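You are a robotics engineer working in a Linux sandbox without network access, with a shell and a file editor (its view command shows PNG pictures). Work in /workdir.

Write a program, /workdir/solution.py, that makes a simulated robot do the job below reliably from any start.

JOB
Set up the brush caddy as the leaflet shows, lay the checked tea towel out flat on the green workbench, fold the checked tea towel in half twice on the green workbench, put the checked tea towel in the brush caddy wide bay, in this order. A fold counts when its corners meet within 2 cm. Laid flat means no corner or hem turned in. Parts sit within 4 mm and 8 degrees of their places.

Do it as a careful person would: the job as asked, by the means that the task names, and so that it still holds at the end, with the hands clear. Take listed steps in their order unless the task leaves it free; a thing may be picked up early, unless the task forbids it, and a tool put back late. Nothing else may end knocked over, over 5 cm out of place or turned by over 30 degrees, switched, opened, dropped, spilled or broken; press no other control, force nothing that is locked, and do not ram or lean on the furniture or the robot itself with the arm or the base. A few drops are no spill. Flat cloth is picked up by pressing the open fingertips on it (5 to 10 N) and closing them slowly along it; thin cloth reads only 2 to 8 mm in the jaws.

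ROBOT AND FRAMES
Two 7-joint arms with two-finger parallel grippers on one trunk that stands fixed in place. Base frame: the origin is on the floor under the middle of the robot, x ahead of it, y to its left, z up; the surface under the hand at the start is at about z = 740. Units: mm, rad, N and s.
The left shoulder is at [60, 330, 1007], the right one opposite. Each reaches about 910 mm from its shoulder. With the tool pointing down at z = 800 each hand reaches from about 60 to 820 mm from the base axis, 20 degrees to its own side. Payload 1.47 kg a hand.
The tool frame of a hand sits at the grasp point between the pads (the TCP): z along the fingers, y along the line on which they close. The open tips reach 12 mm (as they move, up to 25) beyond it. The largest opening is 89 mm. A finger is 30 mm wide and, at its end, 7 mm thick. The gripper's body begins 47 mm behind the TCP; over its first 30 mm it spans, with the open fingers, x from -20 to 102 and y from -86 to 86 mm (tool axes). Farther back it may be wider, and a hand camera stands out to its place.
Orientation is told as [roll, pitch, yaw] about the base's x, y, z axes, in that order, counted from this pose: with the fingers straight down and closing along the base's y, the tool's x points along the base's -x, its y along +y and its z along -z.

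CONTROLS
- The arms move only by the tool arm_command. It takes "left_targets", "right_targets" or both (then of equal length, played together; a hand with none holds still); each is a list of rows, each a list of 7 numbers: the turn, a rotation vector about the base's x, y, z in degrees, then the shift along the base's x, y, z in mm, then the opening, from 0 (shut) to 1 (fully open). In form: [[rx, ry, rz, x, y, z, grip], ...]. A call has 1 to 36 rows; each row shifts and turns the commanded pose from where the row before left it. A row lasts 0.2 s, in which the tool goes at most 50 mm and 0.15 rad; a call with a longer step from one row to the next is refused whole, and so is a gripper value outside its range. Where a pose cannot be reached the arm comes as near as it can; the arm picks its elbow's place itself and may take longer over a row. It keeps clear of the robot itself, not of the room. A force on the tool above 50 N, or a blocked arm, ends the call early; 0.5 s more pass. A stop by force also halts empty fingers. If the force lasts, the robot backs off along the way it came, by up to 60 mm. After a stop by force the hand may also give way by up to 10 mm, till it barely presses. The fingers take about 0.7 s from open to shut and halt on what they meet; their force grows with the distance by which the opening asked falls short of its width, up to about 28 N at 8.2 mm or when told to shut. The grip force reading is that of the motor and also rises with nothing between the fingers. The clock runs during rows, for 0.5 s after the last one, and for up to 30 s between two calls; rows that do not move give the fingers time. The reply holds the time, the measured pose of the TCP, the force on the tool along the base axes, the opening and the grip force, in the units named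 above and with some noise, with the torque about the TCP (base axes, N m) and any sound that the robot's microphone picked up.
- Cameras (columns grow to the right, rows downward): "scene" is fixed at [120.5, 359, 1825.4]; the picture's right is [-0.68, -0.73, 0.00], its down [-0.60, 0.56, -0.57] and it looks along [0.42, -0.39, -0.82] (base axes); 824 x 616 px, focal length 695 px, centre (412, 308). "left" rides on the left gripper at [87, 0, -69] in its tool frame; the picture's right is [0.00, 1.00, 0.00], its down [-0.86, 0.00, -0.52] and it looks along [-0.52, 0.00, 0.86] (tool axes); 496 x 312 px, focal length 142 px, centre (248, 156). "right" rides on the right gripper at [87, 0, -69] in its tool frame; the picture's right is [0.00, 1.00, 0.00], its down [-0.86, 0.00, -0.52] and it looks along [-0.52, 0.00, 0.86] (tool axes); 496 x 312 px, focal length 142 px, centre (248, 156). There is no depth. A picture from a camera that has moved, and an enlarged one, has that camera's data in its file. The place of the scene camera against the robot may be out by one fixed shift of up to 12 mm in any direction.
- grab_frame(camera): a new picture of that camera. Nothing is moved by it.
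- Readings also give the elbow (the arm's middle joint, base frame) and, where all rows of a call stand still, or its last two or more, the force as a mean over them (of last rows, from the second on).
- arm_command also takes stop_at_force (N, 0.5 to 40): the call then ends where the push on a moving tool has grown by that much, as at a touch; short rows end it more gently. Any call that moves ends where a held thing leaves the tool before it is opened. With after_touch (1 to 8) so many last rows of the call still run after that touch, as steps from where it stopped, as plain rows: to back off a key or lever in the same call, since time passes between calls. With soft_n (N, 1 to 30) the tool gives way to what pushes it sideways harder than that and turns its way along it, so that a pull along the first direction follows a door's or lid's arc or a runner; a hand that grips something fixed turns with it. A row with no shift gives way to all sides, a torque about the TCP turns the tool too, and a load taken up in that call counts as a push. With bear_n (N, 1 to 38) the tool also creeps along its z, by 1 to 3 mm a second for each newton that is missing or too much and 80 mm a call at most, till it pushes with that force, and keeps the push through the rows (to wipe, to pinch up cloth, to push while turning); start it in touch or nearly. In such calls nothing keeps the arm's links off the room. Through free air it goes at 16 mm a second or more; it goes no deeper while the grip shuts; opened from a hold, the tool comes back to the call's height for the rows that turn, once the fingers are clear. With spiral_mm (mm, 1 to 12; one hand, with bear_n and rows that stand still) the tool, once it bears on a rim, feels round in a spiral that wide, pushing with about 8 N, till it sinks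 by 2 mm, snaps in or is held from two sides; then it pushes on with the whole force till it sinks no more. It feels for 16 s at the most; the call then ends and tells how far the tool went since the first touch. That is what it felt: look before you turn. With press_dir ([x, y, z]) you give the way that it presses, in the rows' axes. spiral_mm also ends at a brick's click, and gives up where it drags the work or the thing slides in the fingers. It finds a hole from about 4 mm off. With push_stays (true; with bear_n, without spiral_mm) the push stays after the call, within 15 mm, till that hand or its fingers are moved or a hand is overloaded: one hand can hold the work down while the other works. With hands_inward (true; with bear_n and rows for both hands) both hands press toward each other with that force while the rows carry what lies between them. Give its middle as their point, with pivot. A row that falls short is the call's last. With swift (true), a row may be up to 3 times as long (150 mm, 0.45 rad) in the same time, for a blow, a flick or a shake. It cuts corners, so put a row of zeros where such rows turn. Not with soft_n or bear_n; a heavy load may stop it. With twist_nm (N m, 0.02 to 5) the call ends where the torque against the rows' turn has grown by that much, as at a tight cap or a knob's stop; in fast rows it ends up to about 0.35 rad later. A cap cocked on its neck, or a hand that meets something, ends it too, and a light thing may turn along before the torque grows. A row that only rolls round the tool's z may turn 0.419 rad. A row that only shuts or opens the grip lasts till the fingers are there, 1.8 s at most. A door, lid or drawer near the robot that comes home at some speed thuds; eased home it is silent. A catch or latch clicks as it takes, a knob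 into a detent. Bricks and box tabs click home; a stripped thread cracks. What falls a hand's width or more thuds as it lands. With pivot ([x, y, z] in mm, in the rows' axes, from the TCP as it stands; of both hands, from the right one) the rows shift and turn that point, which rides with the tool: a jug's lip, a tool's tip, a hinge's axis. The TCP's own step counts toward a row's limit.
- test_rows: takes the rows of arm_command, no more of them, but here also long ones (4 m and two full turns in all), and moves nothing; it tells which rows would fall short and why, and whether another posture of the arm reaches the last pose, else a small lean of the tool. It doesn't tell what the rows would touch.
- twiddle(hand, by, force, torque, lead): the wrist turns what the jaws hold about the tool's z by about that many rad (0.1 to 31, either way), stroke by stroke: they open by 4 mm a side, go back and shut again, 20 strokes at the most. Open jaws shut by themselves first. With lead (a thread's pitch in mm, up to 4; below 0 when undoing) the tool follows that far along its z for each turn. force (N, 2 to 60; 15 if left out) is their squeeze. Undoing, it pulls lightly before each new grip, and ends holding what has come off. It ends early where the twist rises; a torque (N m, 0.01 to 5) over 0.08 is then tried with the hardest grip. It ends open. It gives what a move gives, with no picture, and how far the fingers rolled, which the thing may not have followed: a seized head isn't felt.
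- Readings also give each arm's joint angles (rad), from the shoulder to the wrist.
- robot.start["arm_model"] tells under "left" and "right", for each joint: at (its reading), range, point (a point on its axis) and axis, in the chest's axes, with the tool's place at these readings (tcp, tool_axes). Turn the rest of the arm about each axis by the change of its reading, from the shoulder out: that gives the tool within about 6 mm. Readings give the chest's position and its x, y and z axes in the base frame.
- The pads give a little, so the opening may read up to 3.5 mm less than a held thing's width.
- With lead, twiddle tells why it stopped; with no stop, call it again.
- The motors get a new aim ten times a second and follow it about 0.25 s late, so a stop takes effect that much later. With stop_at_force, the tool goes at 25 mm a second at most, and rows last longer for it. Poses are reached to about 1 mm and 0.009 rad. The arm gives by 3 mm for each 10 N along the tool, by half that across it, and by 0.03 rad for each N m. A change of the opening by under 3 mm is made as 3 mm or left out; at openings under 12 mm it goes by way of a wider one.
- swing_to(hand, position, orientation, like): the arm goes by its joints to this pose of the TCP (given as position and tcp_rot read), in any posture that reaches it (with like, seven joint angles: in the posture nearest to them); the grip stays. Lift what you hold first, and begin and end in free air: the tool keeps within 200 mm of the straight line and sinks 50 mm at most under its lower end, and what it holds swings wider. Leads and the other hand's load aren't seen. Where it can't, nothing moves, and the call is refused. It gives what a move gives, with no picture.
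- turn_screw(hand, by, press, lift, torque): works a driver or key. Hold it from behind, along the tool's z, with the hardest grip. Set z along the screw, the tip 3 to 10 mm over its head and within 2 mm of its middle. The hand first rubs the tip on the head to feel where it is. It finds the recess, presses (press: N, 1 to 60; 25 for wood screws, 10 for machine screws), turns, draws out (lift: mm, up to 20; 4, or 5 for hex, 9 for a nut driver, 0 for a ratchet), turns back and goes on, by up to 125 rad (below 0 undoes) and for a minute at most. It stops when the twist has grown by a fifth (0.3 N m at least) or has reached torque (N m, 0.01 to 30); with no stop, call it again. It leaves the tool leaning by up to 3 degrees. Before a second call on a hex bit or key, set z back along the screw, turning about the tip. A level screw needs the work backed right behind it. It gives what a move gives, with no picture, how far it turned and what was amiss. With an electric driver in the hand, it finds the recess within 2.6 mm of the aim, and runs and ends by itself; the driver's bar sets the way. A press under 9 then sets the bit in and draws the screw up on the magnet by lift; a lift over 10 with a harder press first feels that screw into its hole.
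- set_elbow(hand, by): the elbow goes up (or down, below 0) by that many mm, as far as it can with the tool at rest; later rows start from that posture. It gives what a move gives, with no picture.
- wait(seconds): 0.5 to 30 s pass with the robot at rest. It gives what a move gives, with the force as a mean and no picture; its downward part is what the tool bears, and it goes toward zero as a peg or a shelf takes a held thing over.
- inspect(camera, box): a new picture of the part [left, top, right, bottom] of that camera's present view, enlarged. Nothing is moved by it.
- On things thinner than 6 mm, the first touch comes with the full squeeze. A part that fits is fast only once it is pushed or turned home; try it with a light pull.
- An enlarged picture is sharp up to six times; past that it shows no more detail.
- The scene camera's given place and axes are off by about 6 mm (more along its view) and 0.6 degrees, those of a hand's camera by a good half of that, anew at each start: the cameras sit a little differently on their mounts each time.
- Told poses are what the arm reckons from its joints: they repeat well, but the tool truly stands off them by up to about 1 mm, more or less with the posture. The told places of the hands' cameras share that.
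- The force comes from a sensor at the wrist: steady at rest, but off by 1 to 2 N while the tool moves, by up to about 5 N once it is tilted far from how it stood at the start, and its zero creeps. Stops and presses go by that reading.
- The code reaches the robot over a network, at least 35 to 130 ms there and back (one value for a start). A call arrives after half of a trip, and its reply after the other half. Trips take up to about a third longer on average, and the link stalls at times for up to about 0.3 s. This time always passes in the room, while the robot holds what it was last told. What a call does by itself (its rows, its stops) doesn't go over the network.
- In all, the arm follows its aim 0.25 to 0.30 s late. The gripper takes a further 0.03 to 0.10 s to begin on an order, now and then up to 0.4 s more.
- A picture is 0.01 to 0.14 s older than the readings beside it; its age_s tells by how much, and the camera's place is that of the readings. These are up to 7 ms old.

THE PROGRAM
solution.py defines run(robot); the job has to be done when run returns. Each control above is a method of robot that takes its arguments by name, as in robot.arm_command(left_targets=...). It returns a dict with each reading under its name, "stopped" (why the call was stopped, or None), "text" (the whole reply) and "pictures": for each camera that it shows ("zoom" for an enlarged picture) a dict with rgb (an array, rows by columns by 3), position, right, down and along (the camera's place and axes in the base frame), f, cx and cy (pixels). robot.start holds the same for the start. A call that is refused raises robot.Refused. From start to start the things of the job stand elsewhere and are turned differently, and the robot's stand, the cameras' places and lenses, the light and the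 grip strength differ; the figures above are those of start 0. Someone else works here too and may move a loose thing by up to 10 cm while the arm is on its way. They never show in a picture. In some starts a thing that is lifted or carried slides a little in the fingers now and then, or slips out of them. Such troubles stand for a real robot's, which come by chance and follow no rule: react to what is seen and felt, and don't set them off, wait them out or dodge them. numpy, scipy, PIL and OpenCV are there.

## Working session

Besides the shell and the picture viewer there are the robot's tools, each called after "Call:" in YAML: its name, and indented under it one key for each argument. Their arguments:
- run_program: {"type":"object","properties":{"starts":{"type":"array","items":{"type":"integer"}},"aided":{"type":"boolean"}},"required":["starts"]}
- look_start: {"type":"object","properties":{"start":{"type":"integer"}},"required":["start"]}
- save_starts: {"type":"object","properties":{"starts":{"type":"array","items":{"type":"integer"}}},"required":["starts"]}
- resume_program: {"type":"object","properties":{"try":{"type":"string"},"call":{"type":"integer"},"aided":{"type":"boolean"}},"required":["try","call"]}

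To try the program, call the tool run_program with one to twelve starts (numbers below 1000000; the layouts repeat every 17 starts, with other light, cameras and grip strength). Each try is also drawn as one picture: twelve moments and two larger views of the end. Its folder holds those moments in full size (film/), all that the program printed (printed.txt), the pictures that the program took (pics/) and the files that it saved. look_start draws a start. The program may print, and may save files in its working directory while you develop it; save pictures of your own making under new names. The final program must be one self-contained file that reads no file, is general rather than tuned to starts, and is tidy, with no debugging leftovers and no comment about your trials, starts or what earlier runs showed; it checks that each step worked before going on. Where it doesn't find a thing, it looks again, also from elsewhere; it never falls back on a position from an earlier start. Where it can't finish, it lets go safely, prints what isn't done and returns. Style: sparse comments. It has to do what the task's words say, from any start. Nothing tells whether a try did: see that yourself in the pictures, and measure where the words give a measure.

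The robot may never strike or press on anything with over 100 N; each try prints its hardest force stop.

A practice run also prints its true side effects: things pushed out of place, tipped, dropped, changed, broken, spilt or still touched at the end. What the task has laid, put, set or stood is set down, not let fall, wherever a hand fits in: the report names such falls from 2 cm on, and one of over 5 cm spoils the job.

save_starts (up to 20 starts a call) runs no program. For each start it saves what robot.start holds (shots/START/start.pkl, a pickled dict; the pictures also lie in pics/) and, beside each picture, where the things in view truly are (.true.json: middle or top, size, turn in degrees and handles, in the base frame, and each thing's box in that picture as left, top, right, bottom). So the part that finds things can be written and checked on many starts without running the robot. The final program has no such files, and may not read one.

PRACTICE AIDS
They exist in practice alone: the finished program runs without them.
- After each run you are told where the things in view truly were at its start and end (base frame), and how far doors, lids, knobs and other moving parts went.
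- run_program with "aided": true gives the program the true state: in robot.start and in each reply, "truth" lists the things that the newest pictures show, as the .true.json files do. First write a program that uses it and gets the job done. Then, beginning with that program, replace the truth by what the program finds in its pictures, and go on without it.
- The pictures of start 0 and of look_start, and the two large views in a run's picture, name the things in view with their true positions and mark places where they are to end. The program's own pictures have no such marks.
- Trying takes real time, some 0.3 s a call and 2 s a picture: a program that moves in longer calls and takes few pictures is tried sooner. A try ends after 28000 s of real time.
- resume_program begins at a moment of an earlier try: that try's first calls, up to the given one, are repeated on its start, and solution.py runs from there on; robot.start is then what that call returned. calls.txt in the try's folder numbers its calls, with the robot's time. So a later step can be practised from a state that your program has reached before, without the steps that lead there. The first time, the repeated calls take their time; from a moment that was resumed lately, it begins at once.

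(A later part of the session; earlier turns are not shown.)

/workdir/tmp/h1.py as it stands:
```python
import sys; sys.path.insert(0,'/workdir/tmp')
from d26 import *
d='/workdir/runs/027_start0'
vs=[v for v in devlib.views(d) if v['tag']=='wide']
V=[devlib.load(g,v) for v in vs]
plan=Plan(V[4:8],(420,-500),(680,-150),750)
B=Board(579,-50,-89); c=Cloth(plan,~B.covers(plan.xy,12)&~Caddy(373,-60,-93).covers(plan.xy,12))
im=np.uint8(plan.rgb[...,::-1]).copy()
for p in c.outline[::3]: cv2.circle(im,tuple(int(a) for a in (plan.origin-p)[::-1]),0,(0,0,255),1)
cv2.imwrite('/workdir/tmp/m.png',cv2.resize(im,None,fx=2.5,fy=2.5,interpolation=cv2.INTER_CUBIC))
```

```bash
cd /workdir; cat src/70_towel.py
```

```text
# ---------------------------------------------------------------- handling the towel

SIZE = 300.0
WIDTH, LENGTH = 300.0, 312.0
LOW = BENCH + 26
DOWN = [0, 0, -1]


class Towel:
    """Works in the free part of the bench, between the caddy and the right wall."""

    def __init__(self, scene):
        self.scene, self.rig, self.left, self.right = scene, scene.rig, scene.rig.left, scene.rig.right
        self.wall, self.back = scene.left_edge - 1190, scene.front + 400
        if scene.leaflet:
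            edge = scene.leaflet.point(grid(0, np.linspace(-210, 210, 22), 0))
            self.back = np.min(edge[(edge[:, 1] < Room.SIDE) & (edge[:, 1] > -620), 0], initial=scene.front + 600)
        self.home = np.array([max(scene.front + 25, np.clip(self.back - 360, 262, 285)), Room.SIDE - 55])
        log("SITE", self.home, self.back)  # DEV

    def look(self, xy=None, height=450, yaw=180):
        hand, scene = self.right, self.scene
        centre = self.home + [150, -220] if xy is None else xy
        self.rise(hand, 150)
        hand.grip = FULL_OPENING
        hand.travel(*eye_at(at(centre, BENCH + height), tool(yaw, -13)))
        plan = Plan(panorama(hand), (scene.front - 10, self.wall + 15), (self.home[0] + 440, Room.SIDE + 10), BENCH + 2)
        cloth = Cloth(plan, (plan.xy[..., 0] > scene.front + 2) & ~np.any([t.covers(plan.xy, 3) for t in scene.furniture()], 0))
        note_cloth(cloth)  # DEV
        if not cloth.found:
            raise Failed("the towel is not to be seen")
        return cloth

    def rise(self, hand, height):
        if hand.p[2] < BENCH + height - 5:
            hand.move(hand.leaning(at(hand.p, BENCH + height), hand.R, hand.p))

    def stance(self, hand, places, yaws, opening):
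        """An orientation with the fingertips level with each other, in which the hand can work at the places."""
        blocks, points = self.scene.obstacles(), gripper(opening)
        for pitch in sorted(range(-45, 46, 3), key=abs):
            for yaw in yaws:
                R = tool(hand.allows(places[0], yaw), pitch)
                if all(clearance(at(xy, LOW) + points @ R.T, blocks) > 5 and hand.reaches(at(xy, LOW - 8), R)
                       and hand.reaches(at(xy, LOW + 40), R) for xy in places):
                    return R
        raise Failed("the towel is out of reach")

    def hover(self, hand, xy, R, opening):
        self.rise(hand, 125)
        hand.grip = opening
        above = hand.leaning(at(xy, LOW + 100), R, at(xy, LOW + 100))
        carry(hand, above, self.scene.obstacles())
        if hand is self.right and not -0.1 < hand.q[2] < 0.8:
            hand.swing(*above, 0.4)

    def touch(self, hand, xy, R, height=12):
        if hand.move((at(xy, LOW + height), R)) or norm(hand.p[:2] - xy) > 8:
            raise Failed("the hand did not get to the towel")
        hand.shift([0, 0, -height - 22], stop_at_force=2.5)

    def pinch(self, hand, xy, yaw, inward, opening=36, force=5, height=12):
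        """Gathers a ridge between the fingertips; a narrow, light pinch takes the top layer alone."""
        R = self.stance(hand, [xy, xy + 15 * inward], [yaw], opening)
        self.hover(hand, xy, R, opening)
        xy = xy + inward * min(np.degrees(norm(split_pose(R)[0])), 7)
        for n in range(3):
            hand.grip = min(opening + 10 * n, FULL_OPENING)
            self.touch(hand, xy + 4 * n * inward, R, height)
            hand.play([hand.row()] * 2 + hand.grip_rows(0, int(hand.grip / 7.2)) + [hand.row()], bear_n=force + 1.5 * n, press_dir=DOWN)
            log("PINCH", hand.side, xy, split_pose(R)[1], np.degrees(norm(split_pose(R)[0])), hand.opening, hand.read("grip_force"), hand.p[2])  # DEV
            hand.shift(12 * UP)
            if hand.opening > 1.4:
                return
            hand.set_grip(min(opening + 10 * n + 10, FULL_OPENING))
        raise Failed("the fingers missed the towel")

    def pinch_corner(self, hand, tip, inward, height=12):
        self.pinch(hand, tip + 24 * inward, heading(-inward), inward, height=height)

    def release(self, *hands, smooth=False, opening=36):
        """Sets the pinches down; the opening fingers may smooth them out."""
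        for hand in hands if smooth else ():
            hand.shift([0, 0, LOW - 8 - hand.p[2]], speed=20, stop_at_force=2.5)
            hand.play([hand.row()] + hand.grip_rows(opening, 4) + [hand.row()], bear_n=3, press_dir=DOWN)
        self.rig.play({h: h.grip_rows(opening, 1 if smooth else 3) + h.rows(h.p + 20 * UP, h.pose(h.p + 100 * UP, h.yaw))
                       for h in hands})

    def park_left(self):
        hand = self.left
        if hand.p[1] < 0:
            hand.move(hand.pose(at(hand.p, max(hand.p[2], BENCH + 250)), hand.yaw))
            hand.travel(*hand.pose([400, 40, BENCH + 320], 110))

    def shake(self, hands, times=3, by=110):
        self.rig.play({h: [h.row([0, 0, by]), h.row([0, 0, -by])] * times + [h.row()] * 3 for h in hands}, swift=True)

    def check_hold(self, *hands):
        if any(hand.opening < 0.5 for hand in hands):
            raise Failed("the towel slipped out")

    def pair(self, span, ahead, height, yaw, back=0):
        """Places for both hands, ahead of the towel's near hem."""
        x, y = self.home + [ahead, -18]
        return (at((x, y), BENCH + height), 180 - yaw, back), (at((x, y - span), BENCH + height), 180 + yaw, back)

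    def lift(self, stop):
        left, right = self.left, self.right
        apart = unit(at(right.p - left.p, 0))
        if not self.rig.together([(h.p + 110 * UP + s * 8 * apart, h.yaw, 0) for h, s in ((left, 1), (right, -1))], stop):
            raise Failed("the hands did not get to their places")
        self.check_hold(left, right)

    def stretch(self):
        """Draws what both hands hold taut along y; returns the span."""
        left, right = self.left, self.right
        self.rig.play({left: left.rows(left.pose(left.p, left.yaw, rise=125)),
                       right: right.rows((right.p, right.pose(right.p - [0, 70, 0], right.yaw, rise=125)[1]))})
        if not right.shift([0, -100, 0], speed=20, stop_at_force=3):
            raise Failed("the towel slipped out")
        right.shift([0, 8, 0])
        log("SPAN", norm(left.p - right.p))  # DEV
        return norm(left.p - right.p)

    def lay_kite(self, corner):
        """Hangs the towel from one corner and lays it out with that corner where the left hand can take it."""
        hand = self.right
        self.pinch_corner(hand, corner.tip, corner.inward, 35)
        way, end = direction(100), self.home + [75, -25]
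        hand.move(at(hand.p, BENCH + 200), hand.pose(at(end - 330 * way, BENCH + 440), 105, rise=125))
        self.check_hold(hand)
        self.shake([hand])
        hand.move(hand.pose(at(end - 420 * way, BENCH + 430), 105), hand.pose(at(end - 370 * way, BENCH + 385), 105),
                  hand.pose(at(end - 30 * way, LOW + 25), 105), hand.pose(at(end, LOW + 4), 105), speed=40)
        self.release(hand, smooth=True)

    def lay_triangle(self, cloth):
        """Hangs the kite from its head and its tail, and lays it down with its side corners toward the robot."""
        head, inward = cloth.point(direction(100))
        tail, back = cloth.point(unit(cloth.farthest_from(head) - head))
        log("KITE", head, tail, norm(tail - head))  # DEV
        self.pinch_corner(self.right, tail, back)
        self.pinch(self.left, head + 24 * inward, float(np.clip(heading(-inward) % 360, 85, 120)), inward)
        span = 365
        self.lift(self.pair(span, 90, 300, 90))
        self.rig.play({hand: hand.rows(hand.pose(hand.p, hand.yaw, rise=125)) for hand in (self.left, self.right)})
        self.shake([self.left, self.right])
        note_air(self)  # DEV
        self.rig.together(self.pair(span, 20, 270, 90), self.pair(span, 225, 65, 90), self.pair(span, 250, 36, 90))
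        self.release(self.right)

    def take_side_corner(self):
        a = self.left.p[:2]
        cloth = self.look(a + [-90, -250], 330, 215)
        tip, inward = cloth.point(unit(perp(cloth.farthest_from(a) - a)) * -1)
        if not 200 < norm(tip - a) < 320:
            raise Failed("no corner came free")
        self.pinch_corner(self.right, tip, inward)

    def take_corners(self, left, right):
        self.pinch_corner(self.right, right.tip, right.inward)
        self.pinch_corner(self.left, left.tip, left.inward)

    def take_far_corners(self, left, right):
        """Pinches them along the far hem, which lets the left hand lean out."""
        across = unit(right.tip - left.tip)
        for hand, corner, way in ((self.right, right, across), (self.left, left, -across)):
            self.pinch(hand, corner.tip + 22 * corner.inward - 11 * perp(across), heading(way), -way, 40)

    def stroke(self, hand, corner, tip, inward):
        """Where a hand begins and ends when it drags a corner to a new tip and direction."""
        start, end = corner.tip + 34 * corner.inward, tip + 34 * inward
        yaws = sorted((heading(corner.inward) + side for side in (-90, 90)), key=lambda yaw: abs(wrap(yaw - hand.bearing(start) + 180)))
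        R = self.stance(hand, [start, end, end - 24 * inward], yaws, 48)
        goal = turn(UP, np.clip(wrap(heading(inward) - heading(corner.inward)), -40, 40)) @ R
        return start, R, end, goal if hand.reaches(at(end - 24 * inward, LOW), goal) else R, inward

    def smooth(self, strokes):
        """Drags corners to their places and strokes them out: one finger holds the cloth while the other opens."""
        for hand, (start, R, *_) in strokes.items():
            self.hover(hand, start, R, 0)
            self.touch(hand, start, R, 25)
        n = max(len(hand.path((at(end, hand.p[2]), R), speed=10, spin=5)) for hand, (_, _, end, R, _) in strokes.items())
        rows = {}
        for hand, (_, _, end, R, inward) in strokes.items():
            rows[hand] = [hand.row()] + [hand.row(at(end - hand.p[:2], 0) / n, np.degrees(rotvec(R @ hand.R.T)) / n)] * n
            outward = -at(unit(R[:2, 1]), 0) * np.sign(R[:2, 1] @ inward)
            for hand.grip in np.linspace(0, 48, 7)[1:]:
                rows[hand].append(hand.row(4 * outward))
            rows[hand] += [hand.row()] * 2
        self.rig.play(rows, bear_n=4, press_dir=DOWN)
        self.rig.play({h: h.rows(h.p + 25 * UP, h.pose(h.p + 100 * UP, h.yaw)) for h in strokes})
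        self.park_left()

    def smooth_hem(self, cloth, far):
        """Draws the far or the near hem out to the towel's full size."""
        corners, (ahead, aside) = cloth.four(), cloth.axes
        ends, others, out = (corners[::3], corners[1:3], ahead) if far else (corners[1:3], corners[::3], -ahead)
        depth = max(np.mean([c.tip @ out for c in others]) + LENGTH, *(c.tip @ out for c in ends)) + 4
        middle, jobs = np.mean([c.tip @ aside for c in corners]), []
        for corner, side in zip(ends, (aside, -aside)):
            goal = depth * out + max(middle * (side @ aside) + WIDTH / 2 + 7, corner.tip @ side) * side
            goal[0] = np.clip(goal[0], min(corner.tip[0], max(self.scene.front + 10, 240)),
                              max(corner.tip[0], min(self.back - 35, self.home[0] + 325)))
            jobs.append((corner, goal, -unit(side + out)))
            log("SMOOTH", far, corner.tip, goal, corner.score)  # DEV
        try:
            strokes = [{self.right: self.stroke(self.right, *jobs[1]), self.left: self.stroke(self.left, *jobs[0])}]
        except Failed:
            strokes = [{self.right: self.stroke(self.right, *job)} for job in jobs]
        for stroke in strokes:
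            self.smooth(stroke)

    def flap(self, corner):
        """Lifts a corner that is turned under, so that it falls open, and lays it back."""
        hand, inward = self.right, corner.inward
        xy = corner.tip + 34 * inward
        R = self.stance(hand, [xy, xy - 30 * inward], [heading(inward) + 90, heading(inward) - 90], 36)
        self.pinch(hand, xy, split_pose(R)[1], inward)
        hand.move(at(xy + 20 * inward, LOW + 70), at(xy - 25 * inward, LOW + 85), speed=25)
        self.shake([hand], 2, 25)
        hand.move(at(xy - 15 * inward, LOW + 55), at(xy + 35 * inward, LOW + 4), speed=20)
        self.release(hand, smooth=True)

    def hang(self, yaw=65):
        self.lift(self.pair(225, 120, 345, yaw))
        span = self.stretch()
        self.shake([self.left, self.right])
        self.check_hold(self.left, self.right)
        note_air(self)  # DEV
        return span

    def lay_toward(self, span, yaws=(65, 55, 50)):
        """Lays the hanging towel out with the held hem near the robot."""
        room = min(self.left.farthest(self.home[1] - 18, BENCH + 320, 180 - yaws[0]), self.back - 25, self.home[0] + 340) - self.home[0]
        log("ROOM", room)  # DEV
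        self.rig.together(self.pair(span, room, 325, yaws[0]), self.pair(span, 50, 50, yaws[1]), self.pair(span, 16, 32, yaws[2]))
        self.release(self.right, self.left, smooth=True)
        self.park_left()

    def lay_away(self, span):
        """Lays it out with the free hem near the robot."""
        start = max(self.scene.front + 15 - self.home[0], -35)
        end = min(self.left.farthest(self.home[1] - 18, BENCH + 30, 90), self.back - 50, self.home[0] + start + 315) - self.home[0]
        log("ROOM", start, end)  # DEV
        self.rig.together(self.pair(span, start, 315, 90), self.pair(span, end - 34, max(345 + start - end, 50), 90), self.pair(span, end, 32, 90))
        self.release(self.right, self.left, smooth=True)
        self.park_left()

    def fold_across(self, corners):
        """Lifts the towel by the middles of its side hems and lays both halves down together."""
        left, right = (corners[0] + corners[1]) / 2, (corners[2] + corners[3]) / 2
        across = unit(right - left)
        self.pinch(self.right, right - 17 * across, heading(across), -across, 42, 6)
        self.pinch(self.left, left + 17 * across, heading(-across), across, 42, 6)
        self.lift(self.pair(norm(right - left) - 60, 190, 205, 90))
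        span = self.stretch()
        note_air(self)  # DEV
        if TRUTH.get("shake"): self.shake([self.left, self.right], 3, 60); note_air(self)  # DEV
        self.rig.together(self.pair(span, 215, 185, 90), self.pair(span, 65, 45, 90), self.pair(span, 45, 30, 90), speed=30)
        self.release(self.right, self.left)
        self.park_left()

    def fold_along(self, cloth):
        """Lifts the strip by its middle and lays both halves down together."""
        hand = self.right
        centre, along, _, _ = cloth.box()
        self.pinch(hand, centre - 10 * along, heading(perp(along)), np.zeros(2), FULL_OPENING, 10, 20)
        end, R = self.home + [130, -195], tool(180)
        hand.move(at(hand.p, BENCH + 225), (at(end - [0, 250], BENCH + 225), R), speed=25)
        self.check_hold(hand)
        note_air(self)  # DEV
        hand.move(*[at(end - [0, back], BENCH + TIP + height) for back, height in ((250, 190), (230, 145), (120, 100), (30, 40), (0, 12))],
                  (at(end, BENCH + 8) - TIP * tool(180, 0, -15)[:, 2], tool(180, 0, -15)), speed=20)
        hand.set_grip(24, 3)
        hand.move(hand.p - 25 * hand.R[:, 2], hand.p + 100 * UP, speed=25)

    def scoop(self, hand, edge, inward, depth=70):
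        """Gathers all layers from an edge: the outer finger sweeps in while the inner one stands on the cloth."""
        opening = depth + 6
        xy = edge + inward * (opening / 2 - 6)
        R = turn(at(perp(inward), 0), -3) @ tool(heading(inward) - 90 + 180 * self.flipped())
        self.hover(hand, xy, R, opening)
        self.touch(hand, xy, R, 20)
        rows = [hand.row()] * 2
        for hand.grip in np.linspace(opening, 14, 13)[1:]:
            rows.append(hand.row(at(inward, 0) * (opening - 14) / 24))
        hand.play(rows + hand.grip_rows(0) + [hand.row()] * 2, bear_n=12, press_dir=DOWN)
        log("SCOOP", hand.opening, hand.p)  # DEV

    def flipped(self):
        return direction(self.scene.caddy.yaw)[1] > 0

    def stow(self, cloth):
        """Carries the folded towel by its near edge and lays it in the wide bay."""
        hand, caddy = self.right, self.scene.caddy
        corners = cloth.quad()
        inward = unit(perp(corners[2] - corners[1]))
        self.scoop(hand, (corners[1] + corners[2]) / 2, inward)
        bay, away = caddy.point([Caddy.BAY, 0, 0])[:2], direction(caddy.yaw + 90 + 180 * self.flipped())
        R, floor = tool(caddy.yaw), BENCH + Caddy.FLOOR + TIP
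        hand.move(at(hand.p, BENCH + 200), hand.leaning(at(hand.p, BENCH + 330), hand.R, hand.p), speed=25)
        self.check_hold(hand)
        hand.move(hand.leaning(at(bay + 60 * away, BENCH + 330), R, at(bay, BENCH + 330)), (at(bay + 72 * away, floor + 150), R), speed=20)
        self.rig.wait(1.5)
        self.check_hold(hand)
        note_air(self)  # DEV
        hand.move(at(bay + 72 * away, floor + 125), at(bay + 55 * away, floor + 90), at(bay - 8 * away, floor + 26), at(bay - 18 * away, floor + 14), speed=15)
        hand.shift([0, 0, -25], stop_at_force=2.5)
        rows = [hand.row()]
        for hand.grip in np.linspace(14, 60, 7)[1:]:
            rows.append(hand.row(at(-away, 0) * 3.8))
        hand.play(rows + [hand.row()], bear_n=4, press_dir=DOWN)
        hand.move(hand.p + 30 * UP, hand.p + 220 * UP, speed=30)

    def let_go(self):
        holding = [hand for hand in (self.right, self.left) if hand.grip == 0 and hand.opening > 0.5]
        for hand in (self.right, self.left):
            if hand not in holding:
                hand.set_grip(36)
                self.rise(hand, 150)
        if holding == [self.right]:
            self.park_left()
        if len(holding) == 2:
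            self.rig.together(*[[(at(hand.p, z), hand.yaw, 0) for hand in (self.left, self.right)] for z in (LOW + 15,)])
        elif holding:
            hand = holding[0]
            hand.move(hand.pose(at(self.home + [70, -90], max(hand.p[2], LOW + 60)), hand.yaw), hand.pose(at(self.home + [70, -90], LOW + 25), hand.yaw))
        if holding:
            self.release(*holding)
        self.park_left()
```

```bash
cd /workdir; for f in exp/g0.py exp/g3.py exp/h0.py exp/u1.py exp/h1.py build.py; do echo "#### $f"; cat $f; done; echo; grep -n "def drag" -A32 runs/060_start8/solution.py
```

```text
#### exp/g0.py
def guard(fn):
    def run(robot):
        try: fn(robot)
        except Exception as e:
            import traceback
            print("FAILED",repr(e)); log("FAILED",repr(e)); log(traceback.format_exc())
    return run
def begin(robot):
    if robot.start['clock']>1:
        rig,S,R=load_state(robot); robot.start['pictures']={k:robot.grab_frame(camera=k)['pictures'][k] for k in ('left','right')}
    else:
        rig=Rig(robot); S=Scene(rig); A=Assembly(S); R=Room(S)
        print("LEFT", A.run())
        R.make(); save_state(S,R)
    return rig,S,R,Towel(S)
def mark(rig,name):
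    log("MARK",name,rig.reply['clock']); TRUTH['label']=name
def opened(): return TRUTH['checked tea towel']['lies_open']
#### exp/g3.py
def spread(T,until):
    last=None; rig=T.rig; ops=[]
    while rig.reply['clock']<until:
      try:
        cl=T.look(); share=cl.area/WIDTH/LENGTH
        if share>0.6:
            F=cl.four(); sc=[c.score for c in F]
            log("FOUR",share,np.array(sc),[int(norm(a.tip-b.tip)) for a,b in zip(F,F[1:]+F[:1])])
            if share>=0.965 and min(sc)>-0.05 or share>0.94 and min(sc)>-0.2 and len(ops)>=3: return cl
            bad=[c for c in F if c.score<-0.35]
            if len(ops)<2:
                far=len(ops)==0; ops.append('s'); mark(rig,'sfar' if far else 'snear'); T.smooth_hem(cl,far); continue
            if len(ops)<5 and not bad:
                far=len(ops)%2==0; ops.append('s'); mark(rig,'sfar' if far else 'snear'); T.smooth_hem(cl,far); continue
            if len(bad)==1 and 'f' not in ops and which()%2:
                ops+=['f']; mark(rig,'flap'); T.flap(bad[0]); continue
            if ops[-1]=='f' and len(ops)<5:
                ops.append('s'); k=int(np.argmin(sc)); mark(rig,'sfar' if k in (0,3) else 'snear'); T.smooth_hem(cl,k in (0,3)); continue
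            near,far=min(sc[1],sc[2])-(norm(F[1].tip-F[2].tip)<270),min(sc[0],sc[3])-(norm(F[0].tip-F[3].tip)<270)
            ops=[]; last='hang'
            if near>-0.35 and near>far-0.3:
                mark(rig,'toward'); T.take_corners(F[1],F[2]); T.lay_toward(T.hang()); continue
            if far>-0.35:
                mark(rig,'away'); T.take_far_corners(F[0],F[3]); T.lay_away(T.hang(90)); continue
        ops=[]
        head=cl.point(direction(100))[0]; tail=cl.farthest_from(head)
        if last=='kite' and norm(head-tail)>372:
            last='tri'; mark(rig,'tri'); T.lay_triangle(cl); T.take_side_corner(); mark(rig,'first'); T.lay_toward(T.hang())
            continue
        if last=='kite': c=Corner(cl.point(unit(tail-head))[0],[cl.point(unit(tail-head))[1]]*2,0)
        else:
            good=[c for c in cl.corners if c.score>-0.4] or cl.corners[:1]
            c=min(good,key=lambda c:c.tip[1])
        last='kite'; mark(rig,'kite'); T.lay_kite(c)
      except Failed as e:
        log("TROUBLE",e); last=None; T.let_go()
def close(T,xy,h=230):
    hand=T.right; hand.travel(*eye_at(at(xy,BENCH+h),tool(180,-13))); TRUTH['tag']='close'
    zoom(hand,at(xy,BENCH)+grid([-90,90],[-100,100],0),5); TRUTH['tag']=''; true_towel()
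@guard
def run(robot):
    rig,S,R,T=begin(robot)
    until=rig.reply['clock']+420
    cl=spread(T,until)
    if cl is None: return
    mark(rig,'fold1'); T.fold_across(np.array([c.tip for c in cl.four()])); cl=T.look()
    c=cl.box()[0]; close(T,c+[0,80]); close(T,c-[0,80])
    mark(rig,'fold2'); T.fold_along(cl); cl=T.look(); close(T,cl.centre)
    mark(rig,'restore'); R.restore(); T.park_left(); cl=T.look()
    mark(rig,'stow'); T.stow(cl); close(T,S.caddy.point([Caddy.BAY,0,0])[:2],330)
#### exp/h0.py
def corners(T,label=''):
    T.rig.picture("scene",[400,100,824,416]); t=TRUTH['checked tea towel']; C=np.array(t['own_corners'])
    print(label,C.astype(int).tolist(),t['lies_open'],np.linalg.norm(C-np.roll(C,-1,0),axis=1).round().tolist()); return C
def scene_zoom(T,p,half=70):
    v=View(T.rig.robot.start['pictures']['scene']) if 'pictures' in T.rig.robot.start and 'scene' in T.rig.robot.start['pictures'] else T.rig.picture('scene')
    u=v.project(np.array(p,float)); return T.rig.picture('scene',[u[0]-half,u[1]-half*.75,u[0]+half,u[1]+half*.75])
def whip(T,hands,by,times,hold=1):
    T.rig.play({h:[h.row(np.array(by)/2/hold)]*hold+([h.row(-np.array(by)/hold)]*hold+[h.row(np.array(by)/hold)]*hold)*times+[h.row(-np.array(by)/2/hold)]*hold+[h.row()]*5 for h in hands},swift=True)
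def peek(T,xy,h=200):
    hand=T.right; T.rise(hand,125); hand.grip=FULL_OPENING; hand.travel(*hand.leaning(*eye_at(at(xy+[0,0],BENCH+h),tool(180,-13)),at(xy,BENCH+h)))
    zoom(hand,at(xy,BENCH)+grid([-40,40],[-50,50],0),5)
def sweep(T,tip,inward,start=60,by=80,force=4):
    hand=T.right; xy=tip+start*inward
    yaws=sorted((heading(inward)+s for s in (-90,90)),key=lambda yaw:abs(wrap(yaw-hand.bearing(xy)+180)))
    R=T.stance(hand,[xy,xy-by/2*inward],yaws,by); T.hover(hand,xy,R,0); T.touch(hand,xy,R,25)
    outward=-at(unit(R[:2,1]),0)*np.sign(R[:2,1]@inward); rows=[hand.row()]; n=int(by/8)
    for hand.grip in np.linspace(0,by,n+1)[1:]: rows.append(hand.row(by/n/2*outward))
    hand.play(rows+[hand.row()]*2,bear_n=force,press_dir=DOWN); hand.move(hand.p+60*UP)
def pat(T,xy,yaw,secs,force=8):
    hand=T.right; R=T.stance(hand,[xy],[yaw,yaw+180],0); T.hover(hand,xy,R,0); T.touch(hand,xy,R,30)
    hand.play([hand.row()]*3,bear_n=force,press_dir=DOWN,push_stays=True); T.rig.wait(secs); corners(T,'  pressed'); hand.move(hand.p+60*UP)
def sweep2(T,hinge,inward,start,end,secs,force=6):
    hand=T.right; xy=hinge+start*inward; by=start-end
    yaws=sorted((heading(inward)+s for s in (-90,90)),key=lambda yaw:abs(wrap(yaw-hand.bearing(xy)+180)))
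    R=T.stance(hand,[xy,xy-by/2*inward],yaws,by); T.hover(hand,xy,R,0); T.touch(hand,xy,R,25)
    outward=-at(unit(R[:2,1]),0)*np.sign(R[:2,1]@inward); n=int(by/8); grips=np.linspace(0,by,n+1)[1:]
    for part in np.array_split(grips,3):
        rows=[]
        for hand.grip in part: rows.append(hand.row(by/n/2*outward))
        hand.play(rows+[hand.row()],bear_n=force,press_dir=DOWN,push_stays=True); corners(T,'  at %d z%.1f open %.0f'%(hand.grip,hand.p[2],hand.opening))
    T.rig.wait(secs); corners(T,'  held'); zoom(hand,at(hinge,BENCH)+grid([-40,40],[-50,50],0),5); hand.move(hand.p+60*UP)
def watch(T,p):
    hand=T.left
    zoom(hand,np.array(p,float)+grid([-45,45],[-45,45],[-25,25]),5)
def side(T,p,r=130): zoom(T.left,np.array(p,float)+grid([-r,r],[-r,r],[-r*.7,r*.7]),5)
def ridge(T): zoom(T.right,T.right.p+grid([0,110],[-80,80],[-30,10]),5)
def lay2(T,ROLL=25):
    hand=T.right; end,R=T.home+[130,-195],tool(180)
    hand.move(at(hand.p,BENCH+215),(at(end-[0,250],BENCH+215),R),speed=25); corners(T,'air'); print(hand.opening)
    hand.move(*[at(end-[0,back],BENCH+TIP+height) for back,height in ((250,165),(230,125),(120,85),(30,36),(0,12))],(at(end,BENCH+8)-TIP*tool(180,0,ROLL)[:,2],tool(180,0,ROLL)),speed=20)
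    corners(T,'laid'); hand.set_grip(24,3); hand.move(hand.p-25*hand.R[:,2],hand.p+100*UP,speed=25)
    C=corners(T,'done'); print(np.linalg.norm(C[:,None]-C,axis=-1).round())
def scoop2(T,hand,edge,inward,depth,yaw,force=10):
    opening=depth+6; xy=edge+inward*(opening/2-6); R=turn(at(perp(inward),0),-3)@tool(yaw)
    T.hover(hand,xy,R,opening); T.touch(hand,xy,R,20); rows=[hand.row()]*2
    for hand.grip in np.linspace(opening,14,9)[1:]: rows.append(hand.row(at(inward,0)*(opening-14)/16))
    hand.play(rows+hand.grip_rows(0)+[hand.row()]*2,bear_n=force,press_dir=DOWN); print('scoop',hand.opening,hand.p)
def glide(T,hinge,out,h=6,start=48,end=8):
    hand=T.right; a,b=hinge-start*out,hinge+end*out
    yaws=sorted((heading(out)+s for s in (-90,90)),key=lambda yaw:abs(wrap(yaw-hand.bearing(a)+180)))
    R=T.stance(hand,[a,b],yaws,0); T.hover(hand,a,R,0); T.touch(hand,a,R,25); z=hand.p[2]
    hand.move(at(a,z+2),at(a+15*out,z+2),at(hinge-12*out,z+h),at(b,z+h),speed=8)
#### exp/u1.py
def shot(T,label,p=None,half=130):
    if not hasattr(T,'view'): T.view=T.rig.picture('scene')
    u=T.view.project(np.array(T.right.p-[0,0,80] if p is None else p,float)); u=np.clip(u,[half,half*.75],[824-half,616-half*.75]); T.rig.picture('scene',[u[0]-half,u[1]-half*.75,u[0]+half,u[1]+half*.75])
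    t=TRUTH['checked tea towel']; C=np.array(t['own_corners']); D=np.linalg.norm(C[:,None]-C,axis=-1)
    print(label,C.astype(int).tolist(),t['lies_open'],D[np.triu_indices(4,1)].round().astype(int).tolist(),T.left.opening,T.right.opening); return C
def over_edge(T,span,length,yaw=90):
    edge=T.scene.front-T.home[0]-14; P=lambda a,h,b:T.pair(span,a,h,yaw,b)
    print(T.rig.together(P(edge+60,length+65,20),P(edge,length+62,25),speed=25)); shot(T,'out')
    print(T.rig.together(P(edge,80,25),speed=30)); shot(T,'down')
    print(T.rig.together(P(edge+70,55,15),P(length,42,0),P(length+12,31,0),speed=25)); shot(T,'laid')
def fold1(T,corners):
    left, right = (corners[0] + corners[1]) / 2, (corners[2] + corners[3]) / 2
    across = unit(right - left)
    T.pinch(T.right, right - 17 * across, heading(across), -across, 42, 6)
    T.pinch(T.left, left + 17 * across, heading(-across), across, 42, 6)
    T.lift(T.pair(norm(right - left) - 60, 150, 205, 90))
    span = T.stretch(); shot(T,'hung')
    over_edge(T,span,140)
    T.release(T.right, T.left); T.park_left(); shot(T,'fold1')
def grab2(T,xy,yaw,tries):
    H=T.right; R=tool(yaw); T.hover(H,xy,R,tries[0][0])
    for o,f,d in tries:
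        H.grip=o; T.touch(H,xy+d*direction(yaw),R,20)
        H.play([H.row()]*2+H.grip_rows(0,int(o/7))+[H.row()],bear_n=f,press_dir=DOWN); a=H.opening; H.shift(12*UP); shot(T,'pinch %s %.1f'%((o,f,d),a))
        if 2.9<H.opening<4.5: return True
        H.shift(-12*UP); H.play([H.row()]+H.grip_rows(o,int(o/9))+[H.row()],bear_n=f,press_dir=DOWN); H.shift(30*UP)
def fold2(T,cl,yaw=270):
    H=T.right; centre, along, _, _ = cl.box()
    if not grab2(T,centre,heading(perp(along)),[(50,9,0),(50,9,-12),(88,10,0),(50,9,-12),(50,9,10),(88,10,0)]): return
    H.move(at(H.p,BENCH+110),speed=20); shot(T,'part'); H.picture()
    x,y=T.scene.front-14,-480; P=lambda x,z,b:H.pose([x,y,BENCH+z],yaw,b)
    H.move(at(H.p,BENCH+200),P(x+60,200,20),P(x,195,25),speed=20,spin=5); shot(T,'out')
    H.move(P(x,80,25),speed=20); shot(T,'down'); H.picture()
    H.move(P(x+70,55,20),P(x+180,42,20),P(x+195,30,20),speed=20); shot(T,'laid')
    H.set_grip(24,3); H.move(H.p-25*H.R[:,2],H.p+100*UP,speed=25); shot(T,'fold2')

def spin(T,a,b,angle,shift):
    L,H=T.left,T.right; c=(a+b)/2; n=20; rows={}
    for h,p,yaw in ((L,a,135-angle/2),(H,b,225-angle/2)):
        P=[c+shift*s+turn(UP,angle*s)[:2,:2]@(p-c) for s in np.arange(n+1)/n]
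        poses=[h.pose(at(q,LOW),yaw+angle*k/n) for k,q in enumerate(P)]
        T.hover(h,p,poses[0][1],0); T.touch(h,p,poses[0][1],25)
        rows[h]=[h.row()]+[h.row(y[0]-x[0],np.degrees(rotvec(y[1]@x[1].T))) for x,y in zip(poses,poses[1:])]+[h.row()]
    T.rig.play(rows,bear_n=4,press_dir=DOWN); T.rig.play({h:h.rows(h.p+25*UP,h.pose(h.p+100*UP,h.yaw)) for h in (L,H)}); T.park_left()
def tips(h): return h.p+TIP*h.R[:,2]
def duet(T,frames,speed=25,spin=7,**options):
    hands=T.left,T.right; rows={h:[] for h in hands}; poses=[(h.p,h.R) for h in hands]
    for frame in frames:
        goals=[h.leaning(tip-TIP*R[:,2],R,tip) for h,(tip,R) in zip(hands,frame)]
        lean=[int(np.degrees(norm(rotvec(g[1]@f[1].T)))) for g,f in zip(goals,frame)]
        a,b=[p+gripper(0)@R.T for p,R in goals]; log("DUET",lean,np.linalg.norm(a[:,None]-b,axis=-1).min())
        steps=[(b[0]-a[0],np.degrees(rotvec(b[1]@a[1].T))) for a,b in zip(poses,goals)]
        n=int(np.ceil(max(max(norm(s)/speed,norm(w)/spin,0.5) for s,w in steps)))
        for hand,(s,w) in zip(hands,steps): rows[hand]+=[hand.row(s/n,w/n)]*n
        poses=goals
    return T.rig.play(rows,**options)
def grab(T,H,xy,R,tries,lo=2.9,hi=4.5):
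    low=TIP*R[:,2]+15*R[:,0]*np.sign(-R[2,0])*min(1,abs(R[2,0])*8); xy=xy-low[:2]
    T.hover(H,xy,R,tries[0][0])
    for o,f in tries:
        H.grip=o; T.touch(H,xy,R,20)
        H.play([H.row()]*2+H.grip_rows(0,int(o/7))+[H.row()],bear_n=f,press_dir=DOWN); a=H.opening; H.shift(8*UP); shot(T,'pinch %s %.1f'%((o,f),a))
        if lo<H.opening<hi: return True
        H.shift(-8*UP); H.play([H.row()]+H.grip_rows(o,int(o/9))+[H.row()],bear_n=f,press_dir=DOWN); H.shift(30*UP)
def fold2b(T,cl):
    L,H=T.left,T.right; q=cl.quad(); left,right=(q[0]+q[1])/2,(q[2]+q[3])/2; aside=unit(left-right); print(q.round().tolist())
    pl,pr=-24,10
    if not grab(T,H,right+22*aside,tool(heading(aside),pr),[(50,9),(50,9),(56,11),(50,9)]): return
    if not grab(T,L,left-22*aside-0*aside,tool(heading(aside),pl),[(50,9),(50,9),(56,11),(50,9)],2.2,9): return
    half=norm(tips(L)-tips(H))/2; print('span',2*half)
    def pair(x,z,b=0): return [(np.array([x,-400+s*half,BENCH+z]),turn([0,1,0],b)@tool(90,p)) for s,p in ((1,pl),(-1,pr))]
    e=T.scene.front-26; x=(tips(L)[0]+tips(H)[0])/2
    duet(T,[[(tips(h)+60*UP,h.R) for h in (L,H)],pair(x,165)]); shot(T,'hung')
    duet(T,[pair(e+60,165,20),pair(e,165,25)]); shot(T,'out')
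    duet(T,[pair(e,70,25)]); shot(T,'down')
    duet(T,[pair(e+70,35,15),pair(T.home[0]+135,18,10),pair(T.home[0]+148,9,10)]); shot(T,'laid')
    T.rig.play({h:h.grip_rows(36,3)+h.rows(h.p-25*h.R[:,2],h.p+110*UP) for h in (L,H)}); T.park_left(); shot(T,'fold2')
def ease_up(T,corner,inward,by,span=70,at0=15):
    H=T.right; xy=corner+(at0+span/2)*inward
    yaws=sorted((heading(inward)+s for s in (-90,90)),key=lambda yaw:abs(wrap(yaw-H.bearing(xy)+180)))
    R=T.stance(H,[xy],yaws,span); T.hover(H,xy,R,span); T.touch(H,xy,R,25); pic=lambda: zoom(H,at(corner+25*inward,BENCH)+grid([-40,40],[-40,40],[0,20]),5)
    pic(); rows=[H.row()]*2; n=int(by/4)
    for H.grip in np.linspace(span,span-by,n+1)[1:]: rows.append(H.row(at(inward,0)*by/n/2))
    H.play(rows+[H.row()]*2,bear_n=5,press_dir=DOWN,push_stays=True); pic(); shot(T,'arched'); rows=[]
    for H.grip in np.linspace(span-by,span+2,n+1)[1:]: rows.append(H.row(-at(inward,0)*by/n/2))
    H.play(rows+[H.row()]*2,bear_n=4,press_dir=DOWN); H.shift(30*UP); pic(); return shot(T,'eased')
#### exp/h1.py
@guard
def run(robot):
    rig,S,R,T=begin(robot)
    C=shot(T,'start')[:,:2]; corner=C[0]+C[2]-C[1]; inward=unit(unit(C[0]-corner)+unit(C[2]-corner)); print(corner,(C[3]-corner)@inward)
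    for by in (16,24,32):
        C=ease_up(T,corner,inward,by)[:,:2]; corner=C[0]+C[2]-C[1]; print(corner,(C[3]-corner)@inward)
    T.look()
#### build.py
import sys,glob
dev='--final' not in sys.argv
extra=[a for a in sys.argv[1:] if not a.startswith('--')]
text=''.join(open(f).read() for f in sorted(glob.glob('/workdir/src/*.py'))+extra)
if not dev: text=''.join(l for l in text.splitlines(True) if not l.rstrip().endswith('# DEV'))
compile(text,'solution.py','exec')
open('/workdir/solution.py','w').write(text.rstrip()+'\n')
print(len(text.splitlines()),'lines')

2223:def drag(T,jobs):
2224-    Rs={}
2225-    for hand,(a,b) in jobs.items():
2226-        Rs[hand]=R=T.stance(hand,[a,b],[90,135] if hand is T.left else [270,225],0); T.hover(hand,a,R,0); T.touch(hand,a,R,25)
2227-    n=int(max(norm(b-a) for a,b in jobs.values())/10)+1
2228-    T.rig.play({h:[h.row()]+[h.row(at(b-h.p[:2],0)/n)]*n+[h.row()] for h,(a,b) in jobs.items()},bear_n=4,press_dir=DOWN)
2229-@guard
2230-def run(robot):
2231-    rig,S,R,T=begin(robot); L,H=T.left,T.right
2232-    C=corners(T,'start')[:,:2]; B=C[3]+[-22,-24]; A=C[2]; d=75
2233-    drag(T,{H:(B+[d,45],np.array([S.front+8,B[1]+45])),L:(A+[d,-40],np.array([S.front+8,A[1]-40]))}); corners(T,'over')
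2234-    for k in range(4):
2235-        rig.play({h:[h.row([8,0,0])]*3 for h in (L,H)},bear_n=4,press_dir=DOWN,push_stays=True); corners(T,'back')
2236-    rig.play({h:h.rows(h.p+25*UP,h.pose(h.p+100*UP,h.yaw)) for h in (L,H)}); C=corners(T,'up'); T.park_left(); peek(T,C[3,:2]); cl=T.look()
2237-    T.smooth_hem(cl,True); corners(T,'smoothed'); T.look()
```

```bash
cd /workdir; cat src/40_vantage.py src/45_scene.py src/57_room.py
```

```text
# ---------------------------------------------------------------- taking pictures

CAMERA_AXES = np.array([[0.0, 1, 0], [-0.857, 0, -0.515], [-0.515, 0, 0.857]])
CRUISE = BENCH + 225


def zoom(hand, points, margin=25.0):
    """An enlarged picture that holds the points."""
    whole = hand.rig.robot.start["pictures"][hand.side]
    size = np.array(whole["rgb"].shape[1::-1])
    local = ((np.array(points) - hand.p) @ hand.R - CAMERA) @ CAMERA_AXES.T
    depth = np.maximum(local[:, 2:], 30)
    pixels, room = size / 2 + whole["f"] * local[:, :2] / depth, margin * whole["f"] / depth
    low, high = (pixels - room).min(0), (pixels + room).max(0)
    box = size * np.clip(((high - low) / size).max(), 0.2, 1)
    corner = np.clip((low + high - box) / 2, 0, size - box)
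    return hand.picture([*corner, *(corner + box)])


def panorama(hand):
    """Four pictures that cover what the fingers leave free."""
    return [hand.picture([u, v, u + 149, v + 94]) for u in (100, 247) for v in (0, 90)]


def eye_at(eye, R):
    return np.asarray(eye, float) - R @ CAMERA, R


def look_down(hand, target, distance, yaw, slant=0):
    """Takes the camera over the target, slanted as little from the given slant as its reach needs."""
    axis = at(-perp(direction(hand.bearing(target))), 0)
    for angle in sorted(range(-30, 55, 6), key=lambda a: abs(a - slant)):
        lean = turn(axis, angle)
        p, R = eye_at(target + lean @ UP * distance, lean @ tool(yaw, -10))
        p[2] = max(p[2], CRUISE)
        if hand.reaches(p, R):
            return hand.travel(p, R)
    raise Failed("the camera cannot get there")


def calibrate(hand, caddy, far_views):
    """Learns how the camera sits from pictures of the caddy's holes and pegs; returns the caddy."""
    lens, rims = hand.lens, joined(Caddy.HOLE_RIMS, Caddy.PEG_RIMS)
    target, views, marks = caddy.point([95, 0, 25]), [], []
    for off, slant in ((90, 0), (180, 0), (180, 24), (270, 0)):
        look_down(hand, target, 260, hand.bearing(target) + off, slant)
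        views.append(zoom(hand, caddy.point(grid([45, 150], [-90, 90], 25)), 8))
        x = slide(views[-1:], lambda x, view: Caddy(*x).carry(rims), np.r_[caddy.xy, caddy.yaw], 14)
        marks.append(views[-1].project(Caddy(*x).point(rims[0])))

    def contours(x, view):
        lens.error = x[4:]
        return Caddy(*x[:4]).carry(rims)

    def misses(x):
        shapes = [contours(x, view)[0] for view in views]
        return np.r_[np.ravel([view.project(points) - mark for view, points, mark in zip(views, shapes, marks)]) / 15,
                     (x - guess) / spread]

    guess = np.r_[caddy.xy, caddy.yaw, 0, lens.error]
    spread = np.r_[20, 20, 5, 1, [0.006] * 3, [3.5] * 3]
    x, _ = refine(views, contours, least_squares(misses, guess, x_scale=spread).x, spread, (3, 3, 2, 1.2))
    x, _ = refine(views + far_views, contours, x, spread, (4, 3, 2, 1.2))
    x, share = refine(views, contours, x, spread / 1000, (1.2,))
    log("CAL", hand.side, x[:4], np.degrees(x[4:7]) * 10, x[7:], share)  # DEV
    lens.error = x[4:] if share > 0.6 else guess[4:]
    if share <= 0.6:
        raise Failed("the caddy is not where it was seen")
    return Caddy(*x[:4])


# ---------------------------------------------------------------- the scene

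class Scene:
    """Where the things are, as last seen."""
    LOW, HIGH = (170, -680), (900, 380)

    def __init__(self, rig):
        self.rig = rig
        self.caddy = self.board = self.leaflet = self.heap = None
        self.front = self.left_edge = None
        self.loose, self.doubted = [], []
        self.calibrated = set()
        self.surveys = 0

    def park(self, hand):
        p = hand.chain.shoulder + [300, np.sign(hand.chain.shoulder[1]) * 110, 90]
        if norm(hand.p - p) > 20:
            hand.move(hand.leaning(at(hand.p, max(hand.p[2], CRUISE)), hand.R, hand.p))
            hand.travel(p, tool(hand.bearing(p) + 180))

    def use(self, hand):
        self.park(self.rig.left if hand is self.rig.right else self.rig.right)
        return hand

    def wide_views(self):
        """Pictures of the bench from several places, a little different each time."""
        left, right = self.rig.left, self.rig.right
        jog = at(35 * direction(137 * self.surveys), 0) * (self.surveys > 0)
        self.surveys += 1
        views = {left: [], right: []}
        TRUTH["tag"] = "wide"  # DEV
        for hand, eye, R in ((left, (520, 130, 470), tool(180, -15)), (right, (470, -330, 470), tool(180, -13)),
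                             (right, (520, -330, 470), tool(180, -42)), (right, (290, -70, 400), tool(-20, 10))):
            self.use(hand).travel(*hand.leaning(*eye_at(eye + BENCH * UP + jog, R), eye + BENCH * UP))
            views[hand] += panorama(hand) if R[2, 2] < -0.9 else [hand.picture([100, 0, 396, 186])]
        TRUTH["tag"] = ""  # DEV
        for hand in views:
            hand.lens.cast = bench_cast(views[hand])
        return views

    def find(self, kind, space, least):
        fits = [(score, *thing.fitted(space.views)) for score, thing in kind.candidates(space, 3) if score > least]
        if not fits:
            return None
        score, thing, share = max(fits, key=lambda fit: fit[0] * (fit[2] + 0.1))
        log("FIND", kind.__name__, score, share, thing.xy, thing.yaw)  # DEV
        return thing

    def survey(self):
        """Finds everything but the small parts; returns what it saw."""
        views = self.wide_views()
        every = sum(views.values(), [])
        self.caddy = self.find(Caddy, Space(every, self.LOW, self.HIGH), 0.2)
        if self.caddy is None:
            raise Failed("the caddy is not to be seen")
        for hand in (self.rig.right, self.rig.left):
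            if hand not in self.calibrated:
                self.caddy = calibrate(self.use(hand), self.caddy, views[hand])
                self.calibrated.add(hand)
        space = self.on_bench(Space(every, self.LOW, self.HIGH))
        self.caddy = self.caddy.fitted(every, 2.0, 1.0, 0.3)[0] if self.surveys > 1 else self.caddy
        self.board = self.find(Board, space.within(~self.caddy.covers(space.xy, 30)), 0.12) or self.board
        behind = (self.board or self.caddy).xy[0] + 50
        self.leaflet = self.find(Leaflet, Space(every, (behind, -800), (1000, 330)), 0.3) or self.leaflet
        plan = Plan(views[self.rig.right][:4], (220, -750), (730, 50), BENCH + 10)
        self.heap = Cloth(plan, ~np.any([thing.covers(plan.xy, 12) for thing in self.furniture()], 0))
        return space

    def on_bench(self, space):
        """Finds the bench's front and left edges; returns the space over it."""
        labels, _ = ndimage.label(ndimage.binary_opening(space.level(BENCH)[COLOURS.index("bench")] > 0.5, iterations=4))
        sizes = np.bincount(labels.ravel())
        sizes[0] = 0
        x, y = space.xy[sizes[labels] > sizes.max() / 8].T
        self.front, self.left_edge = np.percentile(x, 0.3) + 1, np.percentile(y, 99.7) - 3
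        log("BENCH", self.front, self.left_edge)  # DEV
        return space.within((space.xy[..., 0] > self.front) & (space.xy[..., 1] < self.left_edge))

    def furniture(self):
        return [thing for thing in (self.caddy, self.board, self.leaflet) if thing]

    def obstacles(self):
        """The blocks of the furniture, with the caddy set up."""
        return np.array([b for thing in self.furniture() + [part.standing(self.caddy, foot) for part, foot, _ in STEPS]
                         for b in thing.blocks()])

    def floor(self, point):
        for thing in (self.caddy, self.board):
            if thing and thing.covers(point):
                return BENCH + thing.SOLID[0][4]
        return BENCH

    def settled(self, rod):
        """The rod set level on what is under it, if it is nearly so."""
        axis = UP if rod.upright else at(rod.axis, 0)
        level = rod.placed(rod.centre + (self.floor(rod.centre) - rod.floor) * UP, axis)
        return level if norm(level.centre - rod.centre) < 8 and norm(level.axis - rod.axis) < 0.15 else rod

    def is_doubted(self, part):
        return any(norm(centre - part.centre) < 8 for centre in self.doubted)

    def find_parts(self, space, kind, count, taken):
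        """The likeliest parts of a kind that are not where other things are."""
        if kind is HANDLE:
            handle = self.find(Handle, space, 0.1)
            if handle:
                handle.rise = self.floor(handle.centre) - BENCH
            return [handle.fitted(space.views, 2.0)[0]] if handle else []
        hidden = (35 if kind.length > 100 else 0, 0)
        fits = [rod.fitted(space.views, hidden=hidden if rod.upright else (0, 0)) for rod in kind.candidates(space, count + 2)]
        found = []
        for rod, sure in sorted(fits, key=lambda fit: self.is_doubted(fit[0]) - fit[1]):
            printed = self.leaflet and self.leaflet.covers(rod.centre, -5)
            others = np.array([b for other in found + taken for b in other.blocks()]).reshape(-1, 9)
            if sure > 0.15 and not printed and clearance(np.linspace(rod.foot, rod.head, 9), others) > 0:
                found.append(self.settled(rod))
                log("PART", kind.name, sure, rod.centre, rod.axis * 100, true_miss(found[-1]))  # DEV
        return found[:count]

    def blocks(self, things):
        """The obstacles that the furniture, the towel and the given things make."""
        blocks = [b for thing in self.furniture() + things for b in thing.blocks()]
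        if self.heap.found:
            inside = ndimage.distance_transform_edt(self.heap.mask)[::12, ::12]
            for xy, depth in zip(self.heap.plan.xy[::12, ::12][inside > 4], inside[inside > 4]):
                if all(clearance(at(xy, BENCH)[None], np.array(rod.blocks())) > 8 for rod in self.loose if not rod.upright):
                    blocks.append(block(xy, (0, 0), BENCH + min(depth, 35), radius=4))
        return np.array(blocks)


# ---------------------------------------------------------------- making room

class Room:
    """Slides the caddy and the board to the left, to make room for the towel, and back again."""
    SIDE = -190.0
    # Where each is gripped, the tool's yaw against its own and the width between the fingers.
    HOLDS = {"caddy": ((-153, 0, 14 + TIP), 90, 4), "board": ((-50, 14, 16 + TIP), 180, 34)}

    def __init__(self, scene):
        self.scene = scene
        self.moved = dict.fromkeys(self.HOLDS, 0.0)

    def find(self, name):
        scene = self.scene
        for _ in range(3):
            thing, hand = getattr(scene, name), scene.use(scene.rig.right)
            if thing:
                look_down(hand, thing.point([0, 0, 0]), 330, hand.bearing(thing.xy) + 180)
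                view = close_view(hand, thing.point(grid([-155, 155], [-80, 80], 20)), 20)
                seen, share = thing.fitted([view], 8.0, 2.0, 0.5)
                log("ROOM", name, share, seen.xy, seen.yaw, seen.xy - thing.xy)  # DEV
                if share > 0.28:
                    setattr(scene, name, seen)
                    return seen
            scene.survey()
        raise Failed(f"the {name} is not to be seen")

    def slide(self, name, thing, by):
        local, yaw, width = self.HOLDS[name]
        p = thing.point(local)
        poses = [(hand, tool(thing.yaw + yaw + flip)) for hand in self.scene.rig.hands.values() for flip in (0, 180)]
        others = np.array([b for other in self.scene.furniture() if other is not thing for b in other.blocks()]
                          + [block(self.scene.caddy.point([95, 0, 0]), (55, 95), BENCH + 155, self.scene.caddy.yaw)])
        poses = [(hand, R) for hand, R in poses if abs(wrap(split_pose(R)[1] - hand.bearing(p))) > 35
                 and all(hand.reaches(p + shift, R) for shift in ([0, by, 0], [0, by, 150], [0, 0, 150], [0, 0, 0]))]
        if not poses:
            raise Failed(f"the {name} is out of reach")
        hand, R = max(poses, key=lambda pose: min(clearance(p + gripper(width + 20) @ pose[1].T, others), 30)
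                      - abs(norm(p[:2] - pose[0].chain.shoulder[:2]) - 450) / 20)
        self.scene.use(hand).move(hand.leaning(at(hand.p, max(hand.p[2], CRUISE)), hand.R, hand.p), grip=width + 20)
        hand.travel(*hand.leaning(at(p, CRUISE), R, p))
        hand.move((p + 40 * UP, R))
        if not hand.move(p, stop_at_force=4):
            hand.set_grip(max(width - 9, 0))
            if width - 4 < hand.opening < width + 4:
                hand.shift([0, by, 0], speed=12)
                self.moved[name] += hand.p[1] - p[1]
                thing.xy = thing.xy + (hand.p - p)[:2]
            hand.set_grip(width + 20, 2)
        hand.move(hand.p + 50 * UP, hand.leaning(at(hand.p, CRUISE), R, hand.p))

    def arrange(self, wanted):
        for name in self.HOLDS:
            for _ in range(4):
                thing = self.find(name)
                by = wanted(name, thing)
                if abs(by) < 12:
                    break
                self.slide(name, thing, by)
            else:
                raise Failed(f"the {name} does not move")

    def make(self):
        def wanted(name, thing):
            u, v, du, dv, _ = thing.SOLID[0]
            ys = thing.point(grid([-du, du], [-dv, dv], 0))[:, 1]
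            return max(min(self.SIDE + 50 * (name == "caddy") - ys.min(), self.scene.left_edge - 8 - ys.max()), 0)

        self.arrange(wanted)

    def restore(self):
        self.arrange(lambda name, thing: -self.moved[name])
```

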